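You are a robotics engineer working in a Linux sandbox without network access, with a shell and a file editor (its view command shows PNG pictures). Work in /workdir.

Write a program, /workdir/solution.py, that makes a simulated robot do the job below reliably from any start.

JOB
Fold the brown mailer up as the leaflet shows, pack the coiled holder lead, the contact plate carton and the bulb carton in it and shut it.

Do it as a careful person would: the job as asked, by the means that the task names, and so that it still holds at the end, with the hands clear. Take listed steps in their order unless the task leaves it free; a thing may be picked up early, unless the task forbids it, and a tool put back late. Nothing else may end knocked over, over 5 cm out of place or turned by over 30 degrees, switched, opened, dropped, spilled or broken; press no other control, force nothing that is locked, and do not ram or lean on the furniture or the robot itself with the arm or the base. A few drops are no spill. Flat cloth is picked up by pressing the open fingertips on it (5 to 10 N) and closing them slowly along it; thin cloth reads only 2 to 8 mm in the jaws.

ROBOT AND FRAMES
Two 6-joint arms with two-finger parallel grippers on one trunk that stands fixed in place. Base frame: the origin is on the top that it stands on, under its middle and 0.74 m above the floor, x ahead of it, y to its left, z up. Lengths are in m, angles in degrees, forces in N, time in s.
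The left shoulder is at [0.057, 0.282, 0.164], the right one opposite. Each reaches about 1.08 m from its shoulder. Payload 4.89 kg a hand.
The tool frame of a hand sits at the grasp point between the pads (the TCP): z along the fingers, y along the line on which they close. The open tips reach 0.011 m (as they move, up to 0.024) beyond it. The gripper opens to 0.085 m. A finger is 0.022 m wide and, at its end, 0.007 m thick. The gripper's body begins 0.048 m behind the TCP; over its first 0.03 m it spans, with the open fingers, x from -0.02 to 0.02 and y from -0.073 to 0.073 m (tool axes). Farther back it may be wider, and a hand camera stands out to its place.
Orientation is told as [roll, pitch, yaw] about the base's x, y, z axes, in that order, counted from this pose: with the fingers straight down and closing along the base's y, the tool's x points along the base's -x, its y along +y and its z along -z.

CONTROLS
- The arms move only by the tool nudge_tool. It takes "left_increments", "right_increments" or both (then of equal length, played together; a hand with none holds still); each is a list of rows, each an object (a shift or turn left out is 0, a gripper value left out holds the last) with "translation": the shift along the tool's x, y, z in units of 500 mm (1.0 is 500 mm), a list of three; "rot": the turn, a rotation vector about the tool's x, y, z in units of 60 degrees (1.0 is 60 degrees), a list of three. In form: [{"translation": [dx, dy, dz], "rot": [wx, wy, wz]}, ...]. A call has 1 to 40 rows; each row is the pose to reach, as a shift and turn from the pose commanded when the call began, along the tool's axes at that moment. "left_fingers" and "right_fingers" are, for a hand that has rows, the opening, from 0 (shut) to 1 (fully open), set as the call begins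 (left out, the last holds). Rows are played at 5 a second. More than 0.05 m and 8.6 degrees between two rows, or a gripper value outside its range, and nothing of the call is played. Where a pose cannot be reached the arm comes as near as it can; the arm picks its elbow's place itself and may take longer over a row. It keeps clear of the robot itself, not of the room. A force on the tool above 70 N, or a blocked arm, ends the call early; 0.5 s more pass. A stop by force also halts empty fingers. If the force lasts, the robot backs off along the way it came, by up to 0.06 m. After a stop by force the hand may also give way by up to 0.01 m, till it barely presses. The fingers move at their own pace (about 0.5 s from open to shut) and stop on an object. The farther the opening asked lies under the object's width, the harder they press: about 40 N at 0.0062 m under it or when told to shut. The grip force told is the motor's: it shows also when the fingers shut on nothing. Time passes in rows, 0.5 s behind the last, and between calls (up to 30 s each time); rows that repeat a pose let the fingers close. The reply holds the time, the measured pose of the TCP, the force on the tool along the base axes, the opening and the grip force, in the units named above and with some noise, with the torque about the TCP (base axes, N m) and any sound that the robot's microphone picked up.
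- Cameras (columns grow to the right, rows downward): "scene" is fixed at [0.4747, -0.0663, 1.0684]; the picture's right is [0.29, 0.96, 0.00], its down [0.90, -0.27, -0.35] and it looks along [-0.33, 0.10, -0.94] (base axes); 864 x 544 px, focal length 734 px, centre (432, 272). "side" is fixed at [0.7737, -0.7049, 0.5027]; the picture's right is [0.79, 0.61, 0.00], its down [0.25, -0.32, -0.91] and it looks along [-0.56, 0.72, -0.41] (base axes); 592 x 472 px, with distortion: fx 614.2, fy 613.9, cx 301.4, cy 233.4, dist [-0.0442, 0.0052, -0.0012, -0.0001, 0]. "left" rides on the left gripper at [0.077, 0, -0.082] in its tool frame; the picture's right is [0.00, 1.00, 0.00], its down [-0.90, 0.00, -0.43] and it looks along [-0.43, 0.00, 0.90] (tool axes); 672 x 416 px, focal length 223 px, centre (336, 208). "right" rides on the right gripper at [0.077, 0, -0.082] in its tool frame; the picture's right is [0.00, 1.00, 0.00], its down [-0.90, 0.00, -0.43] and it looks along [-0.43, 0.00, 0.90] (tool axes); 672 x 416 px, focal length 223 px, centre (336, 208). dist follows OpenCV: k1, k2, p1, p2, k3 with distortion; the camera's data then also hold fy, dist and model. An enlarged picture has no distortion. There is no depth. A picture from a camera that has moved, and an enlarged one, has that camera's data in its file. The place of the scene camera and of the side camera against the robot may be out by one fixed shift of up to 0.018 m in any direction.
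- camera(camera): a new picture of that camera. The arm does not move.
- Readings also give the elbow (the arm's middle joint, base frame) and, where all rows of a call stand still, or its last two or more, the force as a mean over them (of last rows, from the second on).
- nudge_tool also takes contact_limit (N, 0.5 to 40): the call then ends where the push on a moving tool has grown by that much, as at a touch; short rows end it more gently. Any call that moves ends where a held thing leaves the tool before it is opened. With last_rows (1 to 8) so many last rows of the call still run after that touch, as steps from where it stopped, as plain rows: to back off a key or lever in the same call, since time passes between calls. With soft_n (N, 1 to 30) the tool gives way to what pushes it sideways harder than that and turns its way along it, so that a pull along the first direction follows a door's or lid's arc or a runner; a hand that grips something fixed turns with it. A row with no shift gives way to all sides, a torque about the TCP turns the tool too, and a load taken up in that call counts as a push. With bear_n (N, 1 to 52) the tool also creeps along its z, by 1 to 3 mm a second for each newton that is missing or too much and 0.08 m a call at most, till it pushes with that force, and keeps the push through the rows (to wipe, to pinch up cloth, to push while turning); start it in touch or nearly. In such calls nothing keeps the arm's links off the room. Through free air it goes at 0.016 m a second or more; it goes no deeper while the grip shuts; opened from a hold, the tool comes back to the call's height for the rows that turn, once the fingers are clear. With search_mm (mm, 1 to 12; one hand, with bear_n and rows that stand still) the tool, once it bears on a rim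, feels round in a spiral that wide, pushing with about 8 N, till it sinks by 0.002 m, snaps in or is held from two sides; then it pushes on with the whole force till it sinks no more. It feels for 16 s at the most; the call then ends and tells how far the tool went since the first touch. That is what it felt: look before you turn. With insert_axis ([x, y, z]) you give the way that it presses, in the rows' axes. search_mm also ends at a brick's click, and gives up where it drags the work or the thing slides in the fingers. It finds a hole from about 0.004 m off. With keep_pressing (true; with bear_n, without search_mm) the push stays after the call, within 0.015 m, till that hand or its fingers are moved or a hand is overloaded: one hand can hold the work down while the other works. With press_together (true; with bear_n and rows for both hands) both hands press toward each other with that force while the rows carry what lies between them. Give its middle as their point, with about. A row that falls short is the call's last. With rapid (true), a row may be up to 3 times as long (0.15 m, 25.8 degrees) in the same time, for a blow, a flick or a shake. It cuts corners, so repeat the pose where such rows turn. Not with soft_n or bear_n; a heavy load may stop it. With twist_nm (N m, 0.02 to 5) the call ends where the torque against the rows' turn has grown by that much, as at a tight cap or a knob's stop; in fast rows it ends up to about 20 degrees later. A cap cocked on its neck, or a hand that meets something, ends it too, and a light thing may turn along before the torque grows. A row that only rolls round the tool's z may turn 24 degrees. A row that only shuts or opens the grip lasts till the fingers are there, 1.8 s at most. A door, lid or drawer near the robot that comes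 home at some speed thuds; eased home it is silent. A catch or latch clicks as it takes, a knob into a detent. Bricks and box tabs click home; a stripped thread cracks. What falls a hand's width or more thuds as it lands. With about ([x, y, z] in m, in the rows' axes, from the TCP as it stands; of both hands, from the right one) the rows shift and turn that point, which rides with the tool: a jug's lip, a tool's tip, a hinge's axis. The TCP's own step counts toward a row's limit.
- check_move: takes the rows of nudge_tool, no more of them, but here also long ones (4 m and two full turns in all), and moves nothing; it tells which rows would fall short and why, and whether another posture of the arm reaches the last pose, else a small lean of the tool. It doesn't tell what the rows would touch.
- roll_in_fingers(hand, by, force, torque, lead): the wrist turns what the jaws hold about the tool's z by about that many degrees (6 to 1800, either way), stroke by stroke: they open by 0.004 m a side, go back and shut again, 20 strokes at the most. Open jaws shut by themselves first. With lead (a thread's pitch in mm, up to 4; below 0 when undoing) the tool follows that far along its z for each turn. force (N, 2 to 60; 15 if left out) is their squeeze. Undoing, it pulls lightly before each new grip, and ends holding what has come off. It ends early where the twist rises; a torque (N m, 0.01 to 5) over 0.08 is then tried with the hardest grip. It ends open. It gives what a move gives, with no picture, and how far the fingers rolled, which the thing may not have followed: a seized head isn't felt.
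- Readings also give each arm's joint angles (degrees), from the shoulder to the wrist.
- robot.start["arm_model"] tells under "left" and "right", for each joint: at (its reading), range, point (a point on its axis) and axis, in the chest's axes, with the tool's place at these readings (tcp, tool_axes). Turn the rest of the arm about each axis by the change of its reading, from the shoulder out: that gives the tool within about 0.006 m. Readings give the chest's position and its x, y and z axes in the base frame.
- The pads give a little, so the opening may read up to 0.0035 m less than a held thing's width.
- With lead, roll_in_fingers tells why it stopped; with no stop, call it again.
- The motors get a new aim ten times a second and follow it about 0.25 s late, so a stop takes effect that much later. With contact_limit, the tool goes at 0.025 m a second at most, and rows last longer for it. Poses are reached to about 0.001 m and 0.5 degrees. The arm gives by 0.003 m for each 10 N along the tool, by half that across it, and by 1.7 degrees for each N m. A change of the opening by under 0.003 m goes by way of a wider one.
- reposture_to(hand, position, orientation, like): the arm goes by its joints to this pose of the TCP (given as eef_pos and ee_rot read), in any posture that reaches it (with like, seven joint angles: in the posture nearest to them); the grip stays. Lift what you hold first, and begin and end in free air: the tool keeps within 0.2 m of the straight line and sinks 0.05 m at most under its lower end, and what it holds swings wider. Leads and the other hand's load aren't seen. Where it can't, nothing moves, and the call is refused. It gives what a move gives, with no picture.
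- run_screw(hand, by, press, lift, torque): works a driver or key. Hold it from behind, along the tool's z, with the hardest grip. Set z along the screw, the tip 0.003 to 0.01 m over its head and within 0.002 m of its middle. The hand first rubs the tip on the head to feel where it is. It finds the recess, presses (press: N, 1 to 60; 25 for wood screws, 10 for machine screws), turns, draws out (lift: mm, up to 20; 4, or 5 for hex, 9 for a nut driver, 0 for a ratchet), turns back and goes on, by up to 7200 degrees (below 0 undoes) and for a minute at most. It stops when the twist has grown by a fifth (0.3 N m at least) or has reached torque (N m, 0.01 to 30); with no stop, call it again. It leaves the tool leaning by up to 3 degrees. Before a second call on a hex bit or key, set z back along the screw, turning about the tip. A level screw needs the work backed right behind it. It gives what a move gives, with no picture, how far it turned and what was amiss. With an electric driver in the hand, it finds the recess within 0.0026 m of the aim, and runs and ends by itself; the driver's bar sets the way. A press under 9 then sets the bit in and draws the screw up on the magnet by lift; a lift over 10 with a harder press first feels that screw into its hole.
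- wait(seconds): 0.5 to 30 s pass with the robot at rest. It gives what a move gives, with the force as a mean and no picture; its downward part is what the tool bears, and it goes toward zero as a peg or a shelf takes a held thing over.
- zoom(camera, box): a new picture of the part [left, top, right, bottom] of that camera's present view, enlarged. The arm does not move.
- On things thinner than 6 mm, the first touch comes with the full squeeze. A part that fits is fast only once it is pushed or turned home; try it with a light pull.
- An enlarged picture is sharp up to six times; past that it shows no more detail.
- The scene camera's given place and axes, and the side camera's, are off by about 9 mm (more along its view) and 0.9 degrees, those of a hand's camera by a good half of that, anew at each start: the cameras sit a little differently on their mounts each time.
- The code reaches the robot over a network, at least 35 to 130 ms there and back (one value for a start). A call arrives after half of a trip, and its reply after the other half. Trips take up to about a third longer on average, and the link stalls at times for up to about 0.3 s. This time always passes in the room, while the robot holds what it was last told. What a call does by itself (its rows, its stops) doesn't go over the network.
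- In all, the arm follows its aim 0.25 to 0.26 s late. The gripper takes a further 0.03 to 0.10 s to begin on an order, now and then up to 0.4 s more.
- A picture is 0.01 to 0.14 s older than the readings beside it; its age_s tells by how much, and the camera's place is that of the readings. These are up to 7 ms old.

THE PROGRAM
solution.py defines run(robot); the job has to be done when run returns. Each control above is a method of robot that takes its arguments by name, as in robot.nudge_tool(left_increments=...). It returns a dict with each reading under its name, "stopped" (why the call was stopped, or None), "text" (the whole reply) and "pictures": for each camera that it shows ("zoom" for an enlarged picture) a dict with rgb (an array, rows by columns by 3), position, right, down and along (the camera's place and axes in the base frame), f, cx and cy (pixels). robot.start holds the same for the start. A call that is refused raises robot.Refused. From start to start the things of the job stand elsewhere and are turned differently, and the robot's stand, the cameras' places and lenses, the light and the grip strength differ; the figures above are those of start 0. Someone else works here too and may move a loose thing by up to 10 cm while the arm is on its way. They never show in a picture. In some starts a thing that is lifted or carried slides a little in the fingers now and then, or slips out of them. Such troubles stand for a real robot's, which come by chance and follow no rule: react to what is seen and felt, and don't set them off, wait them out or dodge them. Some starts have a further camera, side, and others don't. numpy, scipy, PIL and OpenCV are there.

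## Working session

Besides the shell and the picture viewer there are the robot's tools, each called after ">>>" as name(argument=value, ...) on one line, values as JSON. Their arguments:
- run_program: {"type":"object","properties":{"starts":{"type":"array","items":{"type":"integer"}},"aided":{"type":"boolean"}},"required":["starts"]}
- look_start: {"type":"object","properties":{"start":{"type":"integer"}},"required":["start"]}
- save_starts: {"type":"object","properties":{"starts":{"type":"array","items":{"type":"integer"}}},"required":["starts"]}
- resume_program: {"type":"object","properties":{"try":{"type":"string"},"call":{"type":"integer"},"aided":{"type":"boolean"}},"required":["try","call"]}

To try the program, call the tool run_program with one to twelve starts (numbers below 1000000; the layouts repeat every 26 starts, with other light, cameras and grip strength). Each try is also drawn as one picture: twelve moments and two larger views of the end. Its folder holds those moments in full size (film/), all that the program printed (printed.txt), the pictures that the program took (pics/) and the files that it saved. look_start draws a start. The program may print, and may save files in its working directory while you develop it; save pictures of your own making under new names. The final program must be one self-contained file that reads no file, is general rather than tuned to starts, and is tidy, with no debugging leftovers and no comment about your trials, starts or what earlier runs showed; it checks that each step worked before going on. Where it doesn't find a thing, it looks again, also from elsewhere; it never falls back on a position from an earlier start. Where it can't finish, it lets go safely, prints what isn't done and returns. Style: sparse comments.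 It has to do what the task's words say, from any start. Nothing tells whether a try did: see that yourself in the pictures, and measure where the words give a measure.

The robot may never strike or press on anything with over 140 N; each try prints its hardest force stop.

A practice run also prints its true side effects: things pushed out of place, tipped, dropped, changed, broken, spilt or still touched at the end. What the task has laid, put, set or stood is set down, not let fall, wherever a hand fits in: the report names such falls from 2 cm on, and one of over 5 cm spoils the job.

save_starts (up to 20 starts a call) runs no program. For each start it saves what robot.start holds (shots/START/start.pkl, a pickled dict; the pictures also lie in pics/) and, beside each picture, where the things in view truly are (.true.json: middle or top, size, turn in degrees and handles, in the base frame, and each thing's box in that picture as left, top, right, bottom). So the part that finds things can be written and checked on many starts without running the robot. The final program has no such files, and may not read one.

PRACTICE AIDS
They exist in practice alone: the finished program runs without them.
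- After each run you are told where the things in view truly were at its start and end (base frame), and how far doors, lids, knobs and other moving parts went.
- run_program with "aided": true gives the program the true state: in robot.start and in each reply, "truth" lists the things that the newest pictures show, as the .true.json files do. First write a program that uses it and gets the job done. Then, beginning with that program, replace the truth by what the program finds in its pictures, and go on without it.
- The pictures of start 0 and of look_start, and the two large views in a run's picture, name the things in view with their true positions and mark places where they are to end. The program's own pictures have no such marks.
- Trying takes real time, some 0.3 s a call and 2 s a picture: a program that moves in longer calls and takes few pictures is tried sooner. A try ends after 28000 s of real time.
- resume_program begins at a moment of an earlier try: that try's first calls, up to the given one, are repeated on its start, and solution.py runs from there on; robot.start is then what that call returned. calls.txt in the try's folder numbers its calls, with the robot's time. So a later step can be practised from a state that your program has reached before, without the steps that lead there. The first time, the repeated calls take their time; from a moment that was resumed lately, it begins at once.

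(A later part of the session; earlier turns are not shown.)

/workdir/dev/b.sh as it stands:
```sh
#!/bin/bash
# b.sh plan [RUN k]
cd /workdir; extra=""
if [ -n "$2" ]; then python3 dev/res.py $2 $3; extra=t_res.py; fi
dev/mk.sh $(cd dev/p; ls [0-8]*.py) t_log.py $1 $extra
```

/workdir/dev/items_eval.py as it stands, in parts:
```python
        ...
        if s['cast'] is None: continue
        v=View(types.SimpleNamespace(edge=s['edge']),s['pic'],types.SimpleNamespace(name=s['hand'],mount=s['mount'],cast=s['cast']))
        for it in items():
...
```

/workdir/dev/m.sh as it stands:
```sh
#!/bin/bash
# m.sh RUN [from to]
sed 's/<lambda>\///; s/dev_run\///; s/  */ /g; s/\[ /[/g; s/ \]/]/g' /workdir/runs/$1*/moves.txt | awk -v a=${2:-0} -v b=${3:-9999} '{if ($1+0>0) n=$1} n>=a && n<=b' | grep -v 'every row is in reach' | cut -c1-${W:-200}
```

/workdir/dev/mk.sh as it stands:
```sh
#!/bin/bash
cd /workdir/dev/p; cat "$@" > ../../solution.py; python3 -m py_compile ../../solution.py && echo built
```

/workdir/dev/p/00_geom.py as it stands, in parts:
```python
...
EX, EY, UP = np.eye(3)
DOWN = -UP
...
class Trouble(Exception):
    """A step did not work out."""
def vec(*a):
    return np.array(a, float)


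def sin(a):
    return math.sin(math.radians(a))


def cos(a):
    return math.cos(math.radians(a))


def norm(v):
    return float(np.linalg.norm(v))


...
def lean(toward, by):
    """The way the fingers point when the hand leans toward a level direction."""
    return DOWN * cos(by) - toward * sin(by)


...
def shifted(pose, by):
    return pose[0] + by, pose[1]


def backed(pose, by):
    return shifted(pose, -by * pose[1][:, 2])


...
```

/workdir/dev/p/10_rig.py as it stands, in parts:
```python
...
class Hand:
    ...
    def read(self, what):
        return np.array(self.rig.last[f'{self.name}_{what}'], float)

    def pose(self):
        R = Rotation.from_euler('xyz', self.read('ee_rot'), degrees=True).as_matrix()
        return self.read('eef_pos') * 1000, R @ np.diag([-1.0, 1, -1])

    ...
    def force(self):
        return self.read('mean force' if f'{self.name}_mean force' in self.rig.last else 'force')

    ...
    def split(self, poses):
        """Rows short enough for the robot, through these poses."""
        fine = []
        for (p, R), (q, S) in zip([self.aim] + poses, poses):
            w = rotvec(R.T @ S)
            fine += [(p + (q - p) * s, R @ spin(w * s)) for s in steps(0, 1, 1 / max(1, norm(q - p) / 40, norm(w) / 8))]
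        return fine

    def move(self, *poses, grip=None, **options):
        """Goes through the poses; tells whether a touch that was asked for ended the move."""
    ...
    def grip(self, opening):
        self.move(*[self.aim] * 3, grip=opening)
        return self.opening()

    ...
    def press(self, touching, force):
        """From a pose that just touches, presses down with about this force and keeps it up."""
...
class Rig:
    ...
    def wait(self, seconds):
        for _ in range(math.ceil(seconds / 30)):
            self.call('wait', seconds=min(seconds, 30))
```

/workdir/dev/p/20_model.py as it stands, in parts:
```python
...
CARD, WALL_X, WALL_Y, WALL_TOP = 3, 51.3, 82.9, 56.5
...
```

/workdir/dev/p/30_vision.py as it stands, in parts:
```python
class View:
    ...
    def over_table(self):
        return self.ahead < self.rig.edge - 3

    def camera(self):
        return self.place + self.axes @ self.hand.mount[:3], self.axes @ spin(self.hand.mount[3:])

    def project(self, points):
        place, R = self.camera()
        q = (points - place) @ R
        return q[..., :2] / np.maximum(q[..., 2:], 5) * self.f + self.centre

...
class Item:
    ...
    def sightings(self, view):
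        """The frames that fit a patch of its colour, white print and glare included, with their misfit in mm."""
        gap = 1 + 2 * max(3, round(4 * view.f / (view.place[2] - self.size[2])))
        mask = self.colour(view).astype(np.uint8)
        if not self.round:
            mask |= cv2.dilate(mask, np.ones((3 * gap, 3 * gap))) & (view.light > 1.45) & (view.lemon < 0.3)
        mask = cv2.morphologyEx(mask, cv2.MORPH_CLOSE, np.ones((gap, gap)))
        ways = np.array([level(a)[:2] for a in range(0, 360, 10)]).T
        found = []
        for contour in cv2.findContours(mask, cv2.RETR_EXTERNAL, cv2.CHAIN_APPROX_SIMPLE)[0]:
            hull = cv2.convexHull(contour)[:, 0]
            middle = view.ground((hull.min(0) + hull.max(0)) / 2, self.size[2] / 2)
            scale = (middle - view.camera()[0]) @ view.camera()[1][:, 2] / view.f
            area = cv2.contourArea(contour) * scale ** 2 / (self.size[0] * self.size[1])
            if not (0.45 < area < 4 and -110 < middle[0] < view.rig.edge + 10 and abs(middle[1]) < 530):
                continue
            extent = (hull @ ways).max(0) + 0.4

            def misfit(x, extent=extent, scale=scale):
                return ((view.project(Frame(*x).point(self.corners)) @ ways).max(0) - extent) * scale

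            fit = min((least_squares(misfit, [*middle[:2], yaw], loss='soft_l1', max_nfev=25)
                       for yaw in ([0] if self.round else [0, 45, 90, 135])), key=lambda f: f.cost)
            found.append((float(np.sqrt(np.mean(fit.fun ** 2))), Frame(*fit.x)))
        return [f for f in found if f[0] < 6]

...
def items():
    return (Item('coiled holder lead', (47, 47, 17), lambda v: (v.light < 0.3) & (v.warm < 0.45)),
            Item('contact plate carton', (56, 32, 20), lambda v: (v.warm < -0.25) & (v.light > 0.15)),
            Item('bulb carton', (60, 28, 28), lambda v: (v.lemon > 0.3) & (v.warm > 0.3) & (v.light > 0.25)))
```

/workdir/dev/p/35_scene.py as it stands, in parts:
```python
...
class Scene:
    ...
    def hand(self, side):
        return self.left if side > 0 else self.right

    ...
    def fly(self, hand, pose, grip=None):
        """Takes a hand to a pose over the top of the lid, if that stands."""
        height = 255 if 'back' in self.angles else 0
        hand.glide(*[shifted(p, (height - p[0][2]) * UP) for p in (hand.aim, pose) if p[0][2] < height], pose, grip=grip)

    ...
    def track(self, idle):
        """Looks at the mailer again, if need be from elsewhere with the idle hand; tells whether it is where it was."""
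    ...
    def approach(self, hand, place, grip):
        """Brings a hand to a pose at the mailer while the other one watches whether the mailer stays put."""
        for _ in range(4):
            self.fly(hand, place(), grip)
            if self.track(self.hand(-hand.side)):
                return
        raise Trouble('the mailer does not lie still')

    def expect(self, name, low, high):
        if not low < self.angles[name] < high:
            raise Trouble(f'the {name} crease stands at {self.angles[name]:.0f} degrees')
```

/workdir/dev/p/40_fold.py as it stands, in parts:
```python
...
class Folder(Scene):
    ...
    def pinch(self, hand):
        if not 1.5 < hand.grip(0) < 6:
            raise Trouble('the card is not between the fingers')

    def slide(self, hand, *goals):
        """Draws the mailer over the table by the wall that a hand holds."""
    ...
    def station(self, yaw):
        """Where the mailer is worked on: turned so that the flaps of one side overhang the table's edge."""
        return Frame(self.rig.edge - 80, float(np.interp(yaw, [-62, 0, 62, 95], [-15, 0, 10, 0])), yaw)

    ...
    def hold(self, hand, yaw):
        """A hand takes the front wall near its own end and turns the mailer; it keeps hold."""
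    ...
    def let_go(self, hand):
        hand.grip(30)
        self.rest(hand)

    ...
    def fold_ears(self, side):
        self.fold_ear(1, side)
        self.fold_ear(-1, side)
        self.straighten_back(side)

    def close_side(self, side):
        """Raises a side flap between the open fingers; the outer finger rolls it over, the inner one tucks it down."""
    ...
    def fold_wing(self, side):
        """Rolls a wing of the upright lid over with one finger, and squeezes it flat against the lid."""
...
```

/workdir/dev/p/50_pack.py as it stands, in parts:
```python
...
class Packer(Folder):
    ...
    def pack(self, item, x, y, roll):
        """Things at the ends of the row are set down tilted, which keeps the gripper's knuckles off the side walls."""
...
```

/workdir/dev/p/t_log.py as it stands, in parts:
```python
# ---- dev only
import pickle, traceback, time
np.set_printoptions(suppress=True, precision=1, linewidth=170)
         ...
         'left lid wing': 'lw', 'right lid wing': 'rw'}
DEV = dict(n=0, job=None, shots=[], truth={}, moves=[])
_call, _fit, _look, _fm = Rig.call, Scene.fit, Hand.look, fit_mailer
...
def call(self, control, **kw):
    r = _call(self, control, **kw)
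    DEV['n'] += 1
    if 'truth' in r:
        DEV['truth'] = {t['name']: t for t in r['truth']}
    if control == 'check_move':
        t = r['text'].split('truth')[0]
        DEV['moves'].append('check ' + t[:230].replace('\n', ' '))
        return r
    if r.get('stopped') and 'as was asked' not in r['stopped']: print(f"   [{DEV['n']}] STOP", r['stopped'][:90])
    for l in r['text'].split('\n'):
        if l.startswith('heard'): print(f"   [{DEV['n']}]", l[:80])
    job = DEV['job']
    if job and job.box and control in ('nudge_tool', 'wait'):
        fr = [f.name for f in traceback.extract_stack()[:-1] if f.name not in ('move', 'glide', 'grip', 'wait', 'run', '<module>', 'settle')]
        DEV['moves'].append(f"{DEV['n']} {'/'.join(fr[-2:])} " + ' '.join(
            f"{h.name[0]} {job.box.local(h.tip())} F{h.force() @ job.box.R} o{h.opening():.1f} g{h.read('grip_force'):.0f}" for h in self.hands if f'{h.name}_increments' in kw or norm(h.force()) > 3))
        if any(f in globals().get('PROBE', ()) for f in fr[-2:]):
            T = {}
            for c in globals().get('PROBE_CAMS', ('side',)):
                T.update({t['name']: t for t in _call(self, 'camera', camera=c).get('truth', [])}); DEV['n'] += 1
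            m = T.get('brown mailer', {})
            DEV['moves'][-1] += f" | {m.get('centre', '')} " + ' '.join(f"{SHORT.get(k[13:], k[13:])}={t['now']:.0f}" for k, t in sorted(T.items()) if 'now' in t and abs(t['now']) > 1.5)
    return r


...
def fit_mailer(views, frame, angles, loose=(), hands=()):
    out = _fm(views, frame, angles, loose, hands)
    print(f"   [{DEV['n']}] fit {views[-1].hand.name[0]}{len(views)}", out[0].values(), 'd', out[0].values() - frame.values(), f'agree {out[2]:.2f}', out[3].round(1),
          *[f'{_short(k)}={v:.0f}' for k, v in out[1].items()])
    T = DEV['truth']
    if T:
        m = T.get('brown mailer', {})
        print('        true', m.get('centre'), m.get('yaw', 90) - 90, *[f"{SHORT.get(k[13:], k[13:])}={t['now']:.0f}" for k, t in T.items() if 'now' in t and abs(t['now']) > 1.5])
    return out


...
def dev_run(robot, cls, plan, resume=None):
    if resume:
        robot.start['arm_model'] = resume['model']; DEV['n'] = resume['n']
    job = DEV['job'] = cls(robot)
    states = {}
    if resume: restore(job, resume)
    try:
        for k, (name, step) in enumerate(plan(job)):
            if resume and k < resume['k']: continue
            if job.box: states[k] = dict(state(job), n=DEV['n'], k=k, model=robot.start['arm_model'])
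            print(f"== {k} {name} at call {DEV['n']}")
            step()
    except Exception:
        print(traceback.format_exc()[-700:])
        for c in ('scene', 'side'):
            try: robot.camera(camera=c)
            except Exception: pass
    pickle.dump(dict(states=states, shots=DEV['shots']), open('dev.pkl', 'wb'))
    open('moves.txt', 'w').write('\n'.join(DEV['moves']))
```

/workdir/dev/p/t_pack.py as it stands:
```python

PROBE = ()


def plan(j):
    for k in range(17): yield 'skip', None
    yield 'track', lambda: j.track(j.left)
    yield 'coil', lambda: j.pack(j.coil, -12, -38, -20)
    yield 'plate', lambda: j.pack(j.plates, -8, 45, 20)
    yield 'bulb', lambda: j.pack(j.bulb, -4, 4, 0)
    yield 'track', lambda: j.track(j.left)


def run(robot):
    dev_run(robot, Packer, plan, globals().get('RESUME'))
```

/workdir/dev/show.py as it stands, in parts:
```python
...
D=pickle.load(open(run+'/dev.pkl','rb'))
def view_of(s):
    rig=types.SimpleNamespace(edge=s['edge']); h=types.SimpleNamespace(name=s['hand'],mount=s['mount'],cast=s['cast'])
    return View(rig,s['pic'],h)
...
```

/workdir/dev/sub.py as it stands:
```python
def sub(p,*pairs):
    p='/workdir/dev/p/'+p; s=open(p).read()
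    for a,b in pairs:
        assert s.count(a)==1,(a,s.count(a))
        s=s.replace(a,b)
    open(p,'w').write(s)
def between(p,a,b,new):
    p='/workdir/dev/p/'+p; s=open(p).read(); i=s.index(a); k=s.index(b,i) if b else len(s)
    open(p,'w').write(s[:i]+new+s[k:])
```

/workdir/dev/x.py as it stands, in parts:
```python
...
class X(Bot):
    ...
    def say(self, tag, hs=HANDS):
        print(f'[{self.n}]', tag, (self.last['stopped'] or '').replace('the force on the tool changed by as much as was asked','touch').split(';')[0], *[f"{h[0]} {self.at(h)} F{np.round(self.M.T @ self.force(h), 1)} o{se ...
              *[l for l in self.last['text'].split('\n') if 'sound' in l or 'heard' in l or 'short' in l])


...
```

```bash
cd /workdir; cat > /tmp/g.py <<'E'
import sys; sys.argv=['','061']
src=open('/workdir/dev/show.py').read().split("if __name__")[0]; exec(src)
out=[]
S=[s for s in D['shots'] if s['n'] in (276,315)]+[s for s in pickle.load(open('/workdir/runs/057_start18/dev.pkl','rb'))['shots'] if s['n'] in (269,289)]
for s in S:
    v=view_of(s); c=v.project(vec(*s['truth']['coiled holder lead']['centre'])*1000).astype(int)
    sl=np.s_[max(0,c[1]-45):max(0,c[1]-45)+90,c[0]-50:c[0]+50]
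    g=lambda a,lo,hi: np.dstack([np.uint8(np.clip((a[sl]-lo)/(hi-lo),0,1)*255)]*3)
    out.append(np.hstack([s['pic']['rgb'][sl][...,::-1],g(v.warm,-.2,.8),g(v.light,0,1),g(items()[0].colour(v)*1.,0,1),g(((v.light<.45)&(v.warm<.25))*1.,0,1)]))
cv2.imwrite('/tmp/a.png',cv2.resize(np.vstack(out),None,fx=2.4,fy=2.4,interpolation=cv2.INTER_NEAREST))
E
python3 /tmp/g.py
```

```text
(no output)
```

View /tmp/a.png

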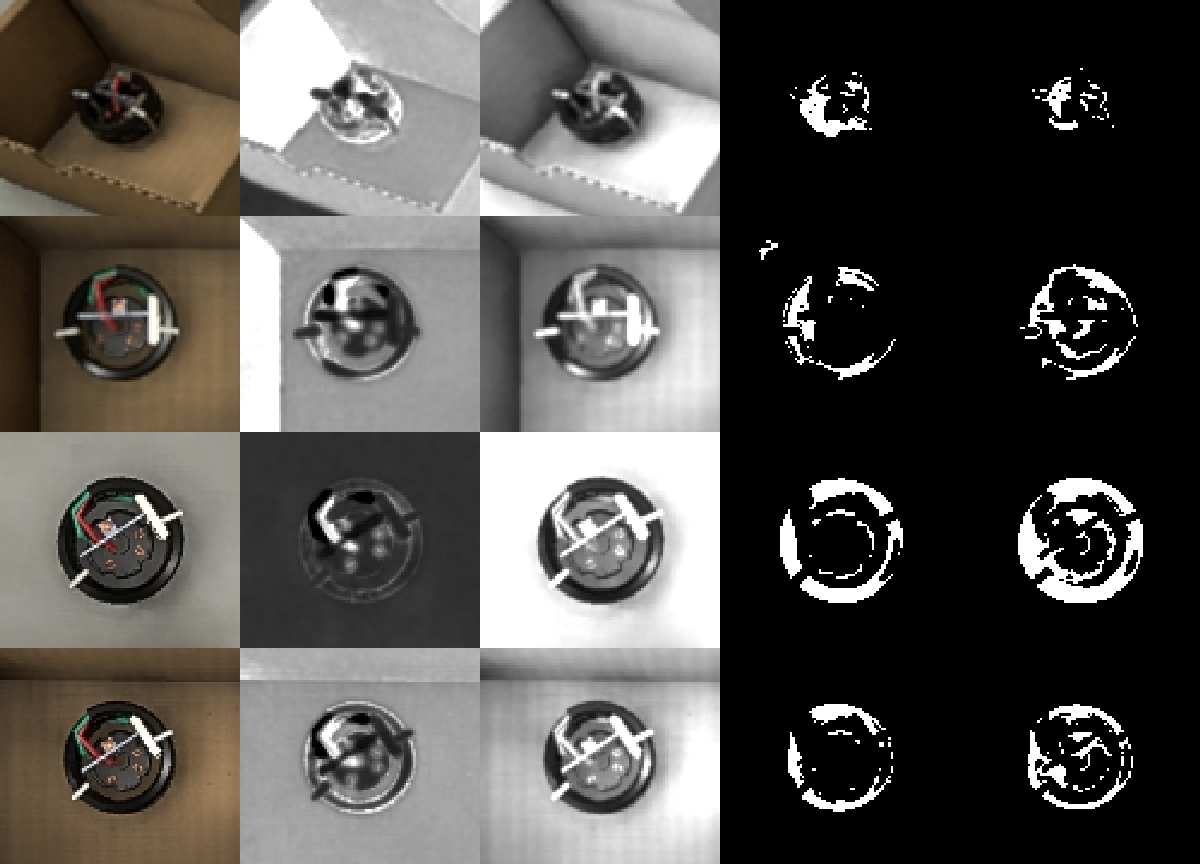

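```bash
cd /workdir; python3 - <<'E'
exec(open('dev/sub.py').read())
sub('30_vision.py',
("lambda v: (v.light < 0.3) & (v.warm < 0.45))","View.black)"),
("    def camera(self):\n","""    def black(self):
        around = cv2.morphologyEx(self.light, cv2.MORPH_CLOSE, np.ones((13, 13)))
        return ((self.light < 0.3) & (self.warm < 0.45)) | (self.light < np.minimum(0.62 * around, 0.5))

    def camera(self):
"""),
("area = cv2.contourArea(contour) * scale","area = cv2.contourArea(hull) * scale"),
("""            if not (0.45 < area < 4 and -110 < middle[0] < view.rig.edge + 10 and abs(middle[1]) < 530):
""","""            if not (0.45 < area < 4 and -110 < middle[0] < view.rig.edge + 10 and abs(middle[1]) < 530
                    and norm(middle) > 60 and all(norm(middle - hand.arm.base) > 85 for hand in view.rig.hands)):
"""))
E
sed -i "s/View(types.SimpleNamespace(edge=s\['edge'\])/View(types.SimpleNamespace(edge=s['edge'],hands=[types.SimpleNamespace(arm=a) for a in ARM.values()])/" dev/items_eval.py; sed -i "s/rig=types.SimpleNamespace(edge=s\['edge'\]);/rig=types.SimpleNamespace(edge=s['edge'],hands=[types.SimpleNamespace(arm=a) for a in ARM.values()]);/" dev/show.py; python3 dev/items_eval.py 044 055 057 059 061; ls runs/043_start3; python3 - <<'E'
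import pickle
d=pickle.load(open('/workdir/runs/043_start3/shots.pkl','rb')); print(type(d),len(d)); s=d[0]; print(type(s), s.keys() if hasattr(s,'keys') else [type(a) for a in s])
E
```

```text
044_start18 13 conta EXTRA [(4.8, array([ 35.37, 274.92,  63.09]))] [ 28. 292.  10.]
coiled holder lead 29 [1.39 0.   1.  ] [6.83 0.   5.74]
contact plate carton 24 [ 2.37 10.94  3.86] [ 6.6  13.75  5.91]
bulb carton 41 [1.98 3.28 2.75] [11.2  11.49  3.38]
calls.txt
film
film.png
pics
printed.txt
shots.pkl
solution.py
<class 'list'> 8
<class 'tuple'> [<class 'str'>, <class 'dict'>, <class 'dict'>]
```

```bash
cd /workdir; dev/mk.sh $(cd dev/p; ls [0-8]*.py) t_log.py t_pack.py t_res.py
```

```text
built
```

>>> resume_program(try="059_start18", call=274, aided=true)

```text
start 18: the program ran to its end; ended at 480 s after 5 calls; force stops 0; side effects: none; picture: runs/062_start18/film.png
truly, at the start (base frame, m): brown mailer middle [0.15, 0.033, 0.002], turned 121.0 degrees; coiled holder lead middle [0.054, -0.284, 0.009], turned -71.0 degrees; brown mailer inside top [0.147, 0.031, 0.003], turned 121.0 degrees; contact plate carton middle [0.028, 0.292, 0.01], turned -122.0 degrees; bulb carton middle [0.224, 0.384, 0.014], turned -107.0 degrees; brown mailer left front ear middle [0.269, -0.016, 0.002], turned to -0.0 degrees (shut 90.0, open 0.0); brown mailer front wall middle [0.218, 0.073, 0.002], turned to 0.0 degrees (shut 90.0, open 0.0); brown mailer left outer wall middle [0.206, -0.063, 0.002], turned to -0.0 degrees (shut 90.0, open 0.0); brown mailer left wall top middle [0.222, -0.089, 0.002], turned to -0.0 degrees (shut 90.0, open 0.0); brown mailer left inner wall middle [0.237, -0.115, 0.002], turned to -0.0 degrees (shut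 90.0, open 0.0); brown mailer right front ear middle [0.165, 0.16, 0.002], turned to -0.0 degrees (shut 90.0, open 0.0); brown mailer left back ear middle [0.135, -0.095, 0.002], turned to 0.0 degrees (shut 90.0, open 0.0); brown mailer right outer wall middle [0.094, 0.128, 0.002], turned to -0.0 degrees (shut 90.0, open 0.0)
truly, at the end (base frame, m): brown mailer middle [0.222, 0.002, 0.002], turned 91.0 degrees; coiled holder lead middle [0.209, -0.037, 0.012], turned -178.0 degrees; brown mailer inside top [0.218, 0.002, 0.003], turned 91.0 degrees; contact plate carton middle [0.028, 0.292, 0.01], turned -122.0 degrees; bulb carton middle [0.224, 0.384, 0.014], turned -107.0 degrees; brown mailer right wall top middle [0.22, 0.082, 0.056], turned to 91.5 degrees (shut 90.0, open 0.0); brown mailer left wall top middle [0.223, -0.078, 0.057], turned to 85.3 degrees (shut 90.0, open 0.0); brown mailer right outer wall middle [0.22, 0.085, 0.029], turned to 89.5 degrees (shut 90.0, open 0.0); brown mailer left outer wall middle [0.223, -0.082, 0.029], turned to 89.5 degrees (shut 90.0, open 0.0); brown mailer right inner wall middle [0.22, 0.078, 0.03], turned to 87.7 degrees (shut 90.0, open 0.0); brown mailer left inner wall middle [0.223, -0.074, 0.03], turned to 93.9 degrees (shut 90.0, open 0.0); brown mailer left lid wing middle [0.179, -0.07, 0.109], turned to 93.5 degrees (shut 90.0, open 0.0); brown mailer right lid wing middle [0.176, 0.072, 0.109], turned to 93.7 degrees (shut 90.0, open 0.0); brown mailer left back ear middle [0.191, -0.079, 0.03], turned to 89.4 degrees (shut 90.0, open 0.0); brown mailer right back ear middle [0.188, 0.081, 0.03], turned to 89.4 degrees (shut 90.0, open 0.0); brown mailer front wall middle [0.273, 0.003, 0.029],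 turned to 90.2 degrees (shut 90.0, open 0.0)
truly, parts that move: brown mailer left front ear turns from 90 (shut) to 0 (open) degrees: -0 at the start, -0 to -0 on the way, -0 at the end; brown mailer front wall turns from 90 (shut) to 0 (open) degrees: 0 at the start, 0 to 90.2 on the way, 90.2 at the end; brown mailer left outer wall turns from 90 (shut) to 0 (open) degrees: -0 at the start, -0 to 89.5 on the way, 89.5 at the end; brown mailer left wall top turns from 90 (shut) to 0 (open) degrees: -0 at the start, -0 to 85.3 on the way, 85.3 at the end; brown mailer left inner wall turns from 90 (shut) to 0 (open) degrees: -0 at the start, -0 to 93.9 on the way, 93.9 at the end; brown mailer right front ear turns from 90 (shut) to 0 (open) degrees: -0 at the start, -0 to -0 on the way, -0 at the end; brown mailer left back ear turns from 90 (shut) to 0 (open) degrees: 0 at the start, 0 to 89.4 on the way, 89.4 at the end; brown mailer right outer wall turns from 90 (shut) to 0 (open) degrees: -0 at the start, -0 to 89.5 on the way, 89.5 at the end
== 19 plate at call 274
py", line 1206, in dev_run
    step()
    ~~~~^^
  File "solution.py", line 1222, in <lambda>
    yield 'plate', lambda: j.pack(j.plates, -8, 45, 20)
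                           ~~~~~~^^^^^^^^^^^^^^^^^^^^^^
  File "solution.py", line 1098, in pack
    self.put_in(item, x, y, roll)
    ~~~~~~~~~~~^^^^^^^^^^^^^^^^^^
  File "solution.py", line 1075, in put_in
    return self.park(item, self.box.point(folded(self.angles, *FACES))[:, :2])
           ~~~~~~~~~^^^^^^^^^^^^^^^^^^^^^^^^^^^^^^^^^^^^^^^^^^^^^^^^^^^^^^^^^^
  File "solution.py", line 1047, in park
    raise Trouble(f'no way is found to move the {item.name} aside')
<run_path>.Trouble: no way is found to move the contact plate carton aside
```

```bash
cd /workdir; cat > dev/p/60_shut.py <<'E'


def upward(a):
    return vec(cos(a), 0, sin(a))


class Shutter(Packer):
    """The right hand holds the tray down while the left one bends the tuck flap and brings the lid home."""

    def steady(self):
        def at(z):
            return self.pose((5, -88, z), lean(-EY, 18), -EY, 60)

        self.approach(self.right, lambda: at(100), 60)
        self.right.move(at(64))
        self.right.press(at(57), 18)

    def bend_tuck(self):
        hand, crease = self.left, vec(-70, 10, 156)

        def at(angle, out=16):
            return self.pose(crease + out * upward(98 - angle), -upward(98 - angle), EY)

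        def above(up):
            return self.pose(crease + (-3, 0, up), lean(EX, 5), EY)

        self.fly(hand, above(70), 45)
        hand.move(above(16))
        self.pinch(hand)
        hand.move(*[at(a) for a in range(20, 101, 10)], at(100), at(85), at(70), at(60))
        hand.grip(30)
        hand.move(at(60, 70), shifted(at(60, 70), 40 * UP))
        self.angles['tuck'] = 50

    def lower_lid(self):
        """With one finger on the lid and the other on the tuck flap, steers the flap in behind the front wall."""
        hand, span, lever = self.left, 33, 25

        def at(slope, tilt, opening, inset=12, hinge=-51):
            pad = vec(hinge, 10, WALL_TOP) + (100.6 - inset) * upward(slope) + 1.5 * upward(slope + 90)
            return self.pose(pad + opening / 2 * upward(-tilt), lean(EX, tilt), EY, opening)

        def clamp(slope, tuck):
            x, _, z = lever * upward(-tuck) + 1.5 * (upward(90 - tuck) - UP)
            return (slope, math.degrees(math.asin(-z / span)) - slope, span, math.sqrt(span ** 2 - z ** 2) - x,
                    np.interp(tuck, [80, 110], [-51, -56]))

        self.fly(hand, shifted(at(112, 8, 80), 65 * UP), 80)
        hand.move(at(112, 8, 80), *[at(a, np.interp(a, [34, 80], [-10, 8]), 80) for a in range(104, 33, -10)])
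        for opening in (65, 50, span):
            hand.move(*[at(34, -10, opening)] * 2, grip=opening)
        hand.move(*[at(*clamp(34, a)) for a in (50, 60, 70, 80, 90, 100, 107, 114)])
        hand.move(*[at(*clamp(a, 114)) for a in (30, 26, 22, 19)])
        rest = 42, clamp(19, 114)[3], -54
        hand.move(at(18, 25, *rest), at(17, 10, *rest), at(16, -6, *rest), grip=42)
        hand.move(*[at(a, -6, *rest) for a in (12, 8, 4, 1, 0, -1, -1)])
        self.rig.wait(20)
        hand.move(at(10, -6, *rest), shifted(at(10, -6, *rest), 60 * UP))
        self.angles.update(back=88, lid=90, tuck=90)

    def shut(self):
        self.steady()
        if 'tuck' not in self.angles:
            self.bend_tuck()
        self.lower_lid()
        self.rest(self.left)
        self.right.move(backed(self.right.aim, 70))
        self.rest(self.right)
        self.track(self.left)
        self.expect('lid', 82, 100)
E
cat > dev/p/t_all.py <<'E'

PROBE = ()


def plan(j):
    yield 'survey', j.survey
    yield 'clear', j.clear_table
    yield 'front', j.raise_front
    yield 'back', j.raise_back
    for s in (-1, 1):
        yield 'hold', lambda: j.hold(j.hand(-s), -62 * s)
        yield 'ears', lambda: j.fold_ears(s)
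        yield 'side', lambda: j.close_side(s)
        if s < 0: yield 'let go', lambda: j.let_go(j.left)
    yield 'track', lambda: j.track(j.left)
    yield 'wing', lambda: j.fold_wing(1)
    yield 'let go', lambda: j.let_go(j.right)
    yield 'hold', lambda: j.hold(j.left, 62)
    yield 'wing', lambda: j.fold_wing(-1)
    yield 'slide', lambda: (j.slide(j.left, j.station(0)), j.let_go(j.left), j.track(j.left))
    yield 'coil', lambda: j.pack(j.coil, -12, -38, -20)
    yield 'plate', lambda: j.pack(j.plates, -8, 45, 20)
    yield 'bulb', lambda: j.pack(j.bulb, -4, 4, 0)
    yield 'shut', j.shut


def run(robot):
    dev_run(robot, Shutter, plan, globals().get('RESUME'))
E
python3 - <<'E'
exec(open('dev/sub.py').read())
# quiet console: details go to log.txt
sub('t_log.py',("DEV = dict(","import builtins\nLOG = []\n\n\ndef say(*a):\n    LOG.append(' '.join(map(str, a))); DEV['moves'].append('#' + LOG[-1])\n\n\nDEV = dict("))
s=open('dev/p/t_log.py').read()
s=s.replace('print(f"   [','say(f"   [').replace("print('        true'","say('        true'").replace('print(f"== ','say(f"== ')
s=s.replace("        print(traceback.format_exc()[-700:])\n","""        tb = traceback.extract_tb(sys.exc_info()[2])
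        print('FAIL', k, name, 'call', DEV['n'], repr(sys.exc_info()[1])[:150], '/'.join(f'{f.name}:{f.lineno}' for f in tb[1:][-5:]))
""").replace("import pickle, traceback, time","import pickle, traceback, time, sys")
s+="    open('log.txt', 'w').write('\\n'.join(LOG))\n"
open('dev/p/t_log.py','w').write(s)
E
sed -i 's/awk -v a=\${2:-0} -v b=\${3:-9999} .{if (\$1+0>0) n=\$1} n>=a && n<=b./&/' dev/m.sh; dev/b.sh t_all.py
```

```text
built
```

>>> run_program(starts=[18], aided=true)

```text
start 18: the program ran to its end; ended at 116 s after 100 calls; force stops 1, the hardest at 70 N; side effects: kit box is still touched; picture: runs/063_start18/film.png
truly, at the start (base frame, m): brown mailer middle [0.15, 0.033, 0.002], turned 121.0 degrees; coiled holder lead middle [0.054, -0.284, 0.009], turned -71.0 degrees; brown mailer inside top [0.147, 0.031, 0.003], turned 121.0 degrees; contact plate carton middle [0.028, 0.292, 0.01], turned -122.0 degrees; bulb carton middle [0.224, 0.384, 0.014], turned -107.0 degrees; brown mailer left front ear middle [0.269, -0.016, 0.002], turned to -0.0 degrees (shut 90.0, open 0.0); brown mailer front wall middle [0.218, 0.073, 0.002], turned to 0.0 degrees (shut 90.0, open 0.0); brown mailer left outer wall middle [0.206, -0.063, 0.002], turned to -0.0 degrees (shut 90.0, open 0.0); brown mailer left wall top middle [0.222, -0.089, 0.002], turned to -0.0 degrees (shut 90.0, open 0.0); brown mailer left inner wall middle [0.237, -0.115, 0.002], turned to -0.0 degrees (shut 90.0, open 0.0); brown mailer right front ear middle [0.165, 0.16, 0.002], turned to -0.0 degrees (shut 90.0, open 0.0); brown mailer left back ear middle [0.135, -0.095, 0.002], turned to 0.0 degrees (shut 90.0, open 0.0); brown mailer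 right outer wall middle [0.094, 0.128, 0.002], turned to -0.0 degrees (shut 90.0, open 0.0)
truly, at the end (base frame, m): brown mailer middle [0.15, 0.033, 0.002], turned 121.0 degrees; coiled holder lead middle [0.054, -0.284, 0.009], turned -71.0 degrees; brown mailer inside top [0.147, 0.031, 0.003], turned 121.0 degrees; contact plate carton middle [0.177, 0.299, 0.01], turned -47.0 degrees; bulb carton middle [0.242, 0.39, 0.014], turned -80.0 degrees; brown mailer back wall middle [0.082, -0.007, 0.002], turned to 0.0 degrees (shut 90.0, open 0.0); brown mailer front wall middle [0.218, 0.073, 0.002], turned to 0.3 degrees (shut 90.0, open 0.0); brown mailer left outer wall middle [0.207, -0.063, 0.002], turned to 0.2 degrees (shut 90.0, open 0.0); brown mailer left back ear middle [0.136, -0.095, 0.002], turned to 0.0 degrees (shut 90.0, open 0.0); brown mailer right outer wall middle [0.094, 0.129, 0.002], turned to 0.0 degrees (shut 90.0, open 0.0); brown mailer left front ear middle [0.269, -0.016, 0.002], turned to 0.0 degrees (shut 90.0, open 0.0); brown mailer right back ear middle [0.032, 0.082, 0.002], turned to 0.0 degrees (shut 90.0, open 0.0); brown mailer left wall top middle [0.223, -0.089, 0.002], turned to -0.0 degrees (shut 90.0, open 0.0); brown mailer right front ear middle [0.165, 0.161, 0.002], turned to 0.0 degrees (shut 90.0, open 0.0); brown mailer lid middle [0.016, -0.047, 0.002], turned to -0.0 degrees (shut 90.0, open 0.0); brown mailer right wall top middle [0.078, 0.155, 0.002], turned to -0.0 degrees (shut 90.0, open 0.0)
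truly, parts that move: brown mailer left front ear turns from 90 (shut) to 0 (open) degrees: -0 at the start, -0 to -0 on the way, 0 at the end; brown mailer front wall turns from 90 (shut) to 0 (open) degrees: 0 at the start, 0 to 0.3 on the way, 0.3 at the end; brown mailer left outer wall turns from 90 (shut) to 0 (open) degrees: -0 at the start, -0 to 0.2 on the way, 0.2 at the end; brown mailer left wall top turns from 90 (shut) to 0 (open) degrees: -0 at the start, -0 to -0 on the way, -0 at the end; brown mailer left inner wall turns from 90 (shut) to 0 (open) degrees: -0 at the start, -0 to -0 on the way, -0 at the end; brown mailer right front ear turns from 90 (shut) to 0 (open) degrees: -0 at the start, -0 to -0 on the way, 0 at the end; brown mailer left back ear turns from 90 (shut) to 0 (open) degrees: 0 at the start, 0 to 0 on the way, 0 at the end; brown mailer right outer wall turns from 90 (shut) to 0 (open) degrees: -0 at the start, -0 to -0 on the way, 0 at the end
FAIL 2 front call 98 Trouble('the right hand was stopped in row 3 (right hand): the force on the tool passed its limit at 70 N (the readings are from after the stop)') raise_front:765/take_front:748/press:298/move:254
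```

```bash
cd /workdir; cat > dev/m.sh <<'E'
#!/bin/bash
# m.sh RUN [from to]
sed 's/<lambda>\///; s/dev_run\///; s/  */ /g; s/\[ /[/g; s/ \]/]/g; s/(array(//; s/\.,/,/g' /workdir/runs/$1*/moves.txt | awk -v a=${2:-0} -v b=${3:-9999} '{if ($1+0>0) n=$1; if ($1=="#" && $2 ~ /^\[/) n=substr($2,2)+0} n>=a && n<=b' | grep -v 'every row is in reach' | cut -c1-${W:-170}
E
grep -v '^ *true' runs/063*/log.txt | cut -c1-150; dev/m.sh 063 86
```

```text
== 0 survey at call 0
   [19] fit r8 [149.3  31.9  30.7] d [ 2.7  1.3 -1.3] agree 0.90 [0.1 0.1 0.1]
   [19] spot coile r8 [  55.2 -285.3    0. ]   true (array([  54., -284.,    9.]), -71.0)
   [19] spot conta r8 [ 27.6 290.4  64.1]   true (array([ 28., 292.,  10.]), -122.0)
   [19] spot bulb  r8 [222.6 382.1  75. ]   true (array([224., 384.,  14.]), -107.0)
== 1 clear at call 19
   [26] spot bulb  l1 [225.3 382.9  74.7]   true (array([224., 384.,  14.]), -107.0)
   [35] spot bulb  l1 None   true (array([242., 390.,  14.]), -80.0)
   [44] spot bulb  l4 [241.7 388.6 102. ]   true (array([242., 390.,  14.]), -80.0)
   [58] spot conta l1 [ 28.4 291.2  58.3]   true (array([ 28., 292.,  10.]), -122.0)
   [63] spot conta l1 [-40.5 326.7  66.5]   true (array([-42., 328.,  10.]), -122.0)
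   [76] spot conta l1 [-41.4 327.1  61. ]   true (array([-42., 328.,  10.]), -122.0)
   [85] spot conta l1 [175.9 298.9 133. ]   true (array([177., 299.,  10.]), -47.0)
== 2 front at call 92
   [95] fit r2 [149.3  31.7  30.7] d [-0.1 -0.3  0.1] agree 0.90 [0.1 0.1 0.1]
   [98] STOP stopped in row 3 (right hand): the force on the tool passed its limit at 70 N (the reading
86 rest/rise l [176.3 148.5 86.1] F[0.2 0.3 -0.2] o38.8 g0
87 park/rest l [289.4 98.9 149.7] F[0.7 0.3 0.1] o85.2 g0
check right hand would fall short: row 9 (row 9: the arm would meet the robot's body; short by 0.041 m and 0.0 degrees; no clear posture reaches the last pose from here; 
check right hand would fall short: row 8, 9 (row 8: the arm would meet the robot's body; short by 0.019 m and 0.0 degrees; no clear posture reaches the last pose from her
#== 2 front at call 92
93 approach/fly r [-10. -8.9 59.9] F[-0.6 0.4 -0.7] o70.1 g0
# [95] fit r2 [149.3 31.7 30.7] d [-0.1 -0.3 0.1] agree 0.90 [0.1 0.1 0.1]
# true [0.15, 0.033, 0.002] 31.0
96 raise_front/take_front r [-11.3 -10.9 8.4] F[0.3 -0.1 0.1] o70.1 g0
97 take_front/press r [-9.8 -10.1 2.9] F[-1.4 0.7 7.5] o70.6 g2
# [98] STOP stopped in row 3 (right hand): the force on the tool passed its limit at 70 N (the reading
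98 take_front/press r [-9.6 -9.7 3.1] F[-7. -1.8 24.6] o70.5 g1
```

```bash
cd /workdir; dev/m.sh 044 18 36; dev/m.sh 063 52 76; grep -n "^9[5-9] " runs/063*/calls.txt; grep -c . runs/063*/printed.txt
```

```text
19 take_front/approach r [-11.3 -11.5 60.5] F[0.1 -0.5 -0.5] o69.9
21 raise_front/take_front r [-9.2 -11.4 7.1] F[-0.3 0.3 0.5] o69.9
22 take_front/press r [-9.2 -8.9 3.3] F[0.1 -1.3 5.1] o70.8
23 take_front/press r [-8.9 -8. 3.] F[-3.2 -2.6 14.2] o71.6
24 take_front/press r [-8.9 -7.5 2.9] F[-4. -3.4 22.3] o72.8
25 take_front/press r [-8.9 -7.2 2.3] F[-7. -4.3 32.5] o73.9
26 take_front/press r [-8.9 -7.2 2.3] F[-5.4 -4.9 37.5] o75.2
27 raise_front/take_front l [126.4 36.3 69.] F[-0.5 1. 0.6] o0.0 r [-8.9 -7.2 2.3] F[-5.3 -5. 38.4] o75.2
29 take_front/prise_front l [113.4 37.5 5.] F[-0.9 0.8 -0.2] o0.0 r [-9.6 -8. 2.3] F[-5.3 -4.2 37.2] o75.2
30 take_front/prise_front l [116.1 34.6 0.7] F[-0.4 0.3 -0.4] o0.0 r [-9.5 -8.1 2.3] F[-5.3 -5.8 37.7] o75.2
31 take_front/prise_front l [115.9 34.4 0.8] F[0.6 -0.2 -0.2] o0.0 r [-9.5 -8.1 2.3] F[-6.2 -5.3 37.9] o75.2
32 take_front/prise_front l [115.3 34.1 0.3] F[-0.3 -1. -0.2] o0.0 r [-9.5 -8.1 2.3] F[-4.8 -3.9 38.] o75.2
33 take_front/prise_front l [114.2 34.7 0.2] F[-0. 0.1 -0.2] o0.0 r [-9.5 -8.1 2.3] F[-4.9 -4.9 37.7] o75.2
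34 take_front/prise_front l [113.1 34.9 0.2] F[2.2 -0.7 0.] o0.0 r [-9.5 -8.1 2.3] F[-4.4 -4.6 37.2] o75.2
35 take_front/prise_front l [111.2 35.5 0.6] F[14.9 1.4 0.5] o0.0 r [-9.8 -8. 2.3] F[-5.8 -4.8 37.5] o75.5
36 take_front/prise_front l [111.1 35.7 3.5] F[14.3 3.3 0.3] o0.0 r [-10. -8. 2.3] F[-5.9 -4.7 37.8] o75.5
57 park/take l [1.1 233.5 77.] F[-0. 1.2 0.3] o80.4 g0
# [58] spot conta l1 [28.4 291.2 58.3] true [28, 292, 10.]), -122.0)
59 park/take l [14.3 262.6 49.9] F[-0.3 -0.7 -0.4] o80.4 g0
60 park/take l [27.8 283.8 15.] F[0. 0.7 -0.5] o80.4 g0
61 park/take l [32.7 290. 8.7] F[-0.1 -1.1 3.] o25.8 g1
62 park/take l [18.5 269.5 43.] F[0.4 0.2 0.2] o25.8 g0
# [63] spot conta l1 [-40.5 326.7 66.5] true [-42, 328, 10.]), -122.0)
64 rest/rise l [18.4 269. 85.6] F[-1.3 0. -0.5] o25.8 g0
65 park/rest l [290.8 98.6 149.] F[-0.1 0.5 0.] o85.5 g0
check right hand would fall short: row 9 (row 9: the arm would meet the robot's body; short by 0.041 m and 0.0 degrees; no clear posture reaches the last pose from here; 
check right hand would fall short: row 8, 9 (row 8: the arm would meet the robot's body; short by 0.019 m and 0.0 degrees; no clear posture reaches the last pose from her
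70 free_places/rest l [290.5 99.6 149.9] F[0. 0.8 -0.2] o85.5 g0
75 park/take l [-36.1 298.1 74.9] F[-0.6 0.1 0.3] o80.0 g0
# [76] spot conta l1 [-41.4 327.1 61.] true [-42, 328, 10.]), -122.0)
95:95 112.7 s camera
96:96 113.7 s nudge_tool
97:97 114.9 s nudge_tool
98:98 115.9 s nudge_tool
99:99 116.0 s camera
1
```

```bash
cd /workdir; python3 - <<'E'
exec(open('dev/sub.py').read())
between('10_rig.py',"        depth = 2\n","        raise Trouble(f'the {self.name} hand finds",'''        depth, more = 0, 2
        while depth < force / 2 + 6:
            self.move(*[shifted(touching, (depth + min(more, 0.7 * k)) * DOWN) for k in range(1, 4 + int(more / 0.7))])
            if self.force()[2] > 0.85 * force:
                return
            depth, more = depth + more, np.clip((force - self.force()[2]) / 4, 0.5, 4)
''')
E
python3 dev/items_eval.py 063; python3 - <<'E'
import pickle,cv2,numpy as np
d=pickle.load(open('/workdir/runs/063_start18/dev.pkl','rb'))
ims=[s['pic']['rgb'][...,::-1] for s in d['shots'] if s['n'] in (35,76)]
cv2.imwrite('/tmp/a.png',np.hstack(ims))
E
dev/b.sh t_all.py 063 2
```

```text
063_start18 14 conta EXTRA [(4.4, array([ 34.95, 275.1 ,  62.82]))] [ 28. 292.  10.]
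063_start18 35 bulb  MISS [332. 203.] 196
063_start18 63 coile EXTRA [(5.9, array([237.48, 388.89,  39.42]))] [  54. -284.    9.]
coiled holder lead 3 [4.07 0.   1.38] [4.65 0.   2.  ]
contact plate carton 14 [1.87 4.56 3.94] [ 4.76 14.36  5.21]
bulb carton 11 [1.43 1.93 2.41] [2.7  7.43 2.88]
resume 063_start18 call 92
built
```

View /tmp/a.png

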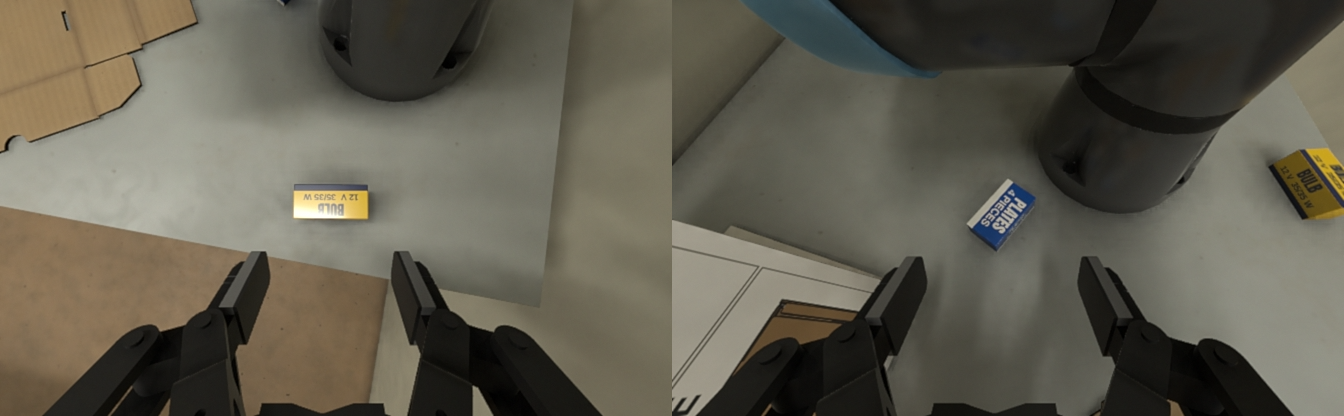

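>>> resume_program(try="063_start18", call=92, aided=true)

```text
start 18: the program ran to its end; ended at 547 s after 207 calls; force stops 0; side effects: none; picture: runs/064_start18/film.png
truly, at the start (base frame, m): brown mailer middle [0.15, 0.033, 0.002], turned 121.0 degrees; coiled holder lead middle [0.054, -0.284, 0.009], turned -71.0 degrees; brown mailer inside top [0.147, 0.031, 0.003], turned 121.0 degrees; contact plate carton middle [0.028, 0.292, 0.01], turned -122.0 degrees; bulb carton middle [0.224, 0.384, 0.014], turned -107.0 degrees; brown mailer left front ear middle [0.269, -0.016, 0.002], turned to -0.0 degrees (shut 90.0, open 0.0); brown mailer front wall middle [0.218, 0.073, 0.002], turned to 0.0 degrees (shut 90.0, open 0.0); brown mailer left outer wall middle [0.206, -0.063, 0.002], turned to -0.0 degrees (shut 90.0, open 0.0); brown mailer left wall top middle [0.222, -0.089, 0.002], turned to -0.0 degrees (shut 90.0, open 0.0); brown mailer left inner wall middle [0.237, -0.115, 0.002], turned to -0.0 degrees (shut 90.0, open 0.0); brown mailer right front ear middle [0.165, 0.16, 0.002], turned to -0.0 degrees (shut 90.0, open 0.0); brown mailer left back ear middle [0.135, -0.095, 0.002], turned to 0.0 degrees (shut 90.0, open 0.0); brown mailer right outer wall middle [0.094, 0.128, 0.002], turned to -0.0 degrees (shut 90.0, open 0.0)
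truly, at the end (base frame, m): brown mailer middle [0.22, 0.001, 0.002], turned 91.0 degrees; coiled holder lead middle [0.054, -0.284, 0.009], turned -71.0 degrees; brown mailer inside top [0.216, 0.001, 0.003], turned 91.0 degrees; contact plate carton middle [0.177, 0.299, 0.01], turned -47.0 degrees; bulb carton middle [0.242, 0.39, 0.014], turned -80.0 degrees; brown mailer right wall top middle [0.219, 0.081, 0.056], turned to 91.4 degrees (shut 90.0, open 0.0); brown mailer left wall top middle [0.221, -0.079, 0.057], turned to 85.8 degrees (shut 90.0, open 0.0); brown mailer right outer wall middle [0.219, 0.085, 0.029], turned to 89.5 degrees (shut 90.0, open 0.0); brown mailer left outer wall middle [0.221, -0.082, 0.029], turned to 89.5 degrees (shut 90.0, open 0.0); brown mailer right inner wall middle [0.219, 0.078, 0.03], turned to 87.8 degrees (shut 90.0, open 0.0); brown mailer left inner wall middle [0.221, -0.075, 0.03], turned to 93.4 degrees (shut 90.0, open 0.0); brown mailer right lid wing middle [0.175, 0.072, 0.109], turned to 92.6 degrees (shut 90.0, open 0.0); brown mailer left lid wing middle [0.176, -0.07, 0.109], turned to 93.3 degrees (shut 90.0, open 0.0); brown mailer right back ear middle [0.187, 0.081, 0.03], turned to 89.4 degrees (shut 90.0, open 0.0); brown mailer left back ear middle [0.189, -0.079, 0.03], turned to 89.4 degrees (shut 90.0, open 0.0); brown mailer front wall middle [0.272, 0.002, 0.029], turned to 89.9 degrees (shut 90.0, open 0.0)
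truly, parts that move: brown mailer left front ear turns from 90 (shut) to 0 (open) degrees: -0 at the start, -14.2 to 169 on the way, 89.4 at the end; brown mailer front wall turns from 90 (shut) to 0 (open) degrees: 0 at the start, 0 to 143.2 on the way, 89.9 at the end; brown mailer left outer wall turns from 90 (shut) to 0 (open) degrees: -0 at the start, -2.6 to 91 on the way, 89.5 at the end; brown mailer left wall top turns from 90 (shut) to 0 (open) degrees: -0 at the start, -0.8 to 88.1 on the way, 85.8 at the end; brown mailer left inner wall turns from 90 (shut) to 0 (open) degrees: -0 at the start, -0.3 to 109.6 on the way, 93.4 at the end; brown mailer right front ear turns from 90 (shut) to 0 (open) degrees: -0 at the start, -14.2 to 172 on the way, 89.4 at the end; brown mailer left back ear turns from 90 (shut) to 0 (open) degrees: 0 at the start, -7.4 to 166.6 on the way, 89.4 at the end; brown mailer right outer wall turns from 90 (shut) to 0 (open) degrees: -0 at the start, -0 to 90.9 on the way, 89.5 at the end
FAIL 17 coil call 297 Trouble('no way is found to move the coiled holder lead aside') <lambda>:1314/pack:1098/put_in:1075/park:1047
```

```bash
cd /workdir; cat > /tmp/g.py <<'E'
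import sys; sys.argv=['','063']
src=open('/workdir/dev/show.py').read().split("if __name__")[0]; exec(src)
s=[s for s in D['shots'] if s['n']==35][0]; v=view_of(s)
c=v.project(vec(*s['truth']['bulb carton']['centre'])*1000).astype(int)
for dy in (-16,-10,-4,2,8,14):
    print(dy,*[f"{v.warm[c[1]+dy,c[0]+dx]:.2f}/{v.lemon[c[1]+dy,c[0]+dx]:.2f}/{v.light[c[1]+dy,c[0]+dx]:.2f}" for dx in (-45,-32,-20,-8,8,20,32,45)])
s=[s for s in D['shots'] if s['n']==95][0]; v=view_of(s); print(np.percentile(v.lemon[v.card&v.over_table()],[1,50,99]),np.percentile(v.warm[v.card&v.over_table()],[1,50,99]),np.percentile(v.light[v.card&v.over_table()],[1,50,99]))
E
python3 /tmp/g.py
```

```text
-16 -0.01/-0.01/1.08 -0.20/-0.16/0.89 -0.21/-0.16/0.87 -0.22/-0.18/0.83 -0.25/-0.17/0.75 -0.31/-0.21/0.66 -0.34/-0.27/0.58 0.02/-0.00/0.91
-10 -0.01/-0.01/1.07 0.49/0.23/1.72 0.49/0.23/1.71 0.51/0.24/1.69 0.65/0.35/1.64 0.70/0.38/1.59 0.95/0.61/1.54 0.01/-0.00/0.83
-4 -0.01/-0.01/1.05 0.45/0.22/1.78 0.36/0.15/1.55 0.33/0.13/1.53 0.61/0.32/1.68 0.54/0.26/1.30 1.08/0.73/1.55 0.02/-0.00/0.75
2 -0.01/-0.01/1.00 0.29/0.17/1.82 0.34/0.17/1.81 0.11/0.02/1.33 0.24/0.06/1.23 0.75/0.43/1.64 1.01/0.66/1.55 0.03/-0.01/0.72
8 -0.01/-0.01/1.03 -0.01/-0.01/1.82 0.05/0.06/1.81 0.04/0.00/1.57 0.02/-0.04/1.25 0.65/0.36/1.65 0.95/0.61/1.56 0.01/-0.00/0.76
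14 -0.02/-0.01/1.09 -0.00/-0.01/1.82 -0.06/-0.05/1.82 -0.07/-0.07/1.82 0.01/0.01/1.78 0.56/0.28/1.70 0.87/0.54/1.58 -0.00/0.00/0.84
[0.02 0.06 0.09] [0.3  0.43 0.47] [0.31 0.92 1.14]
```

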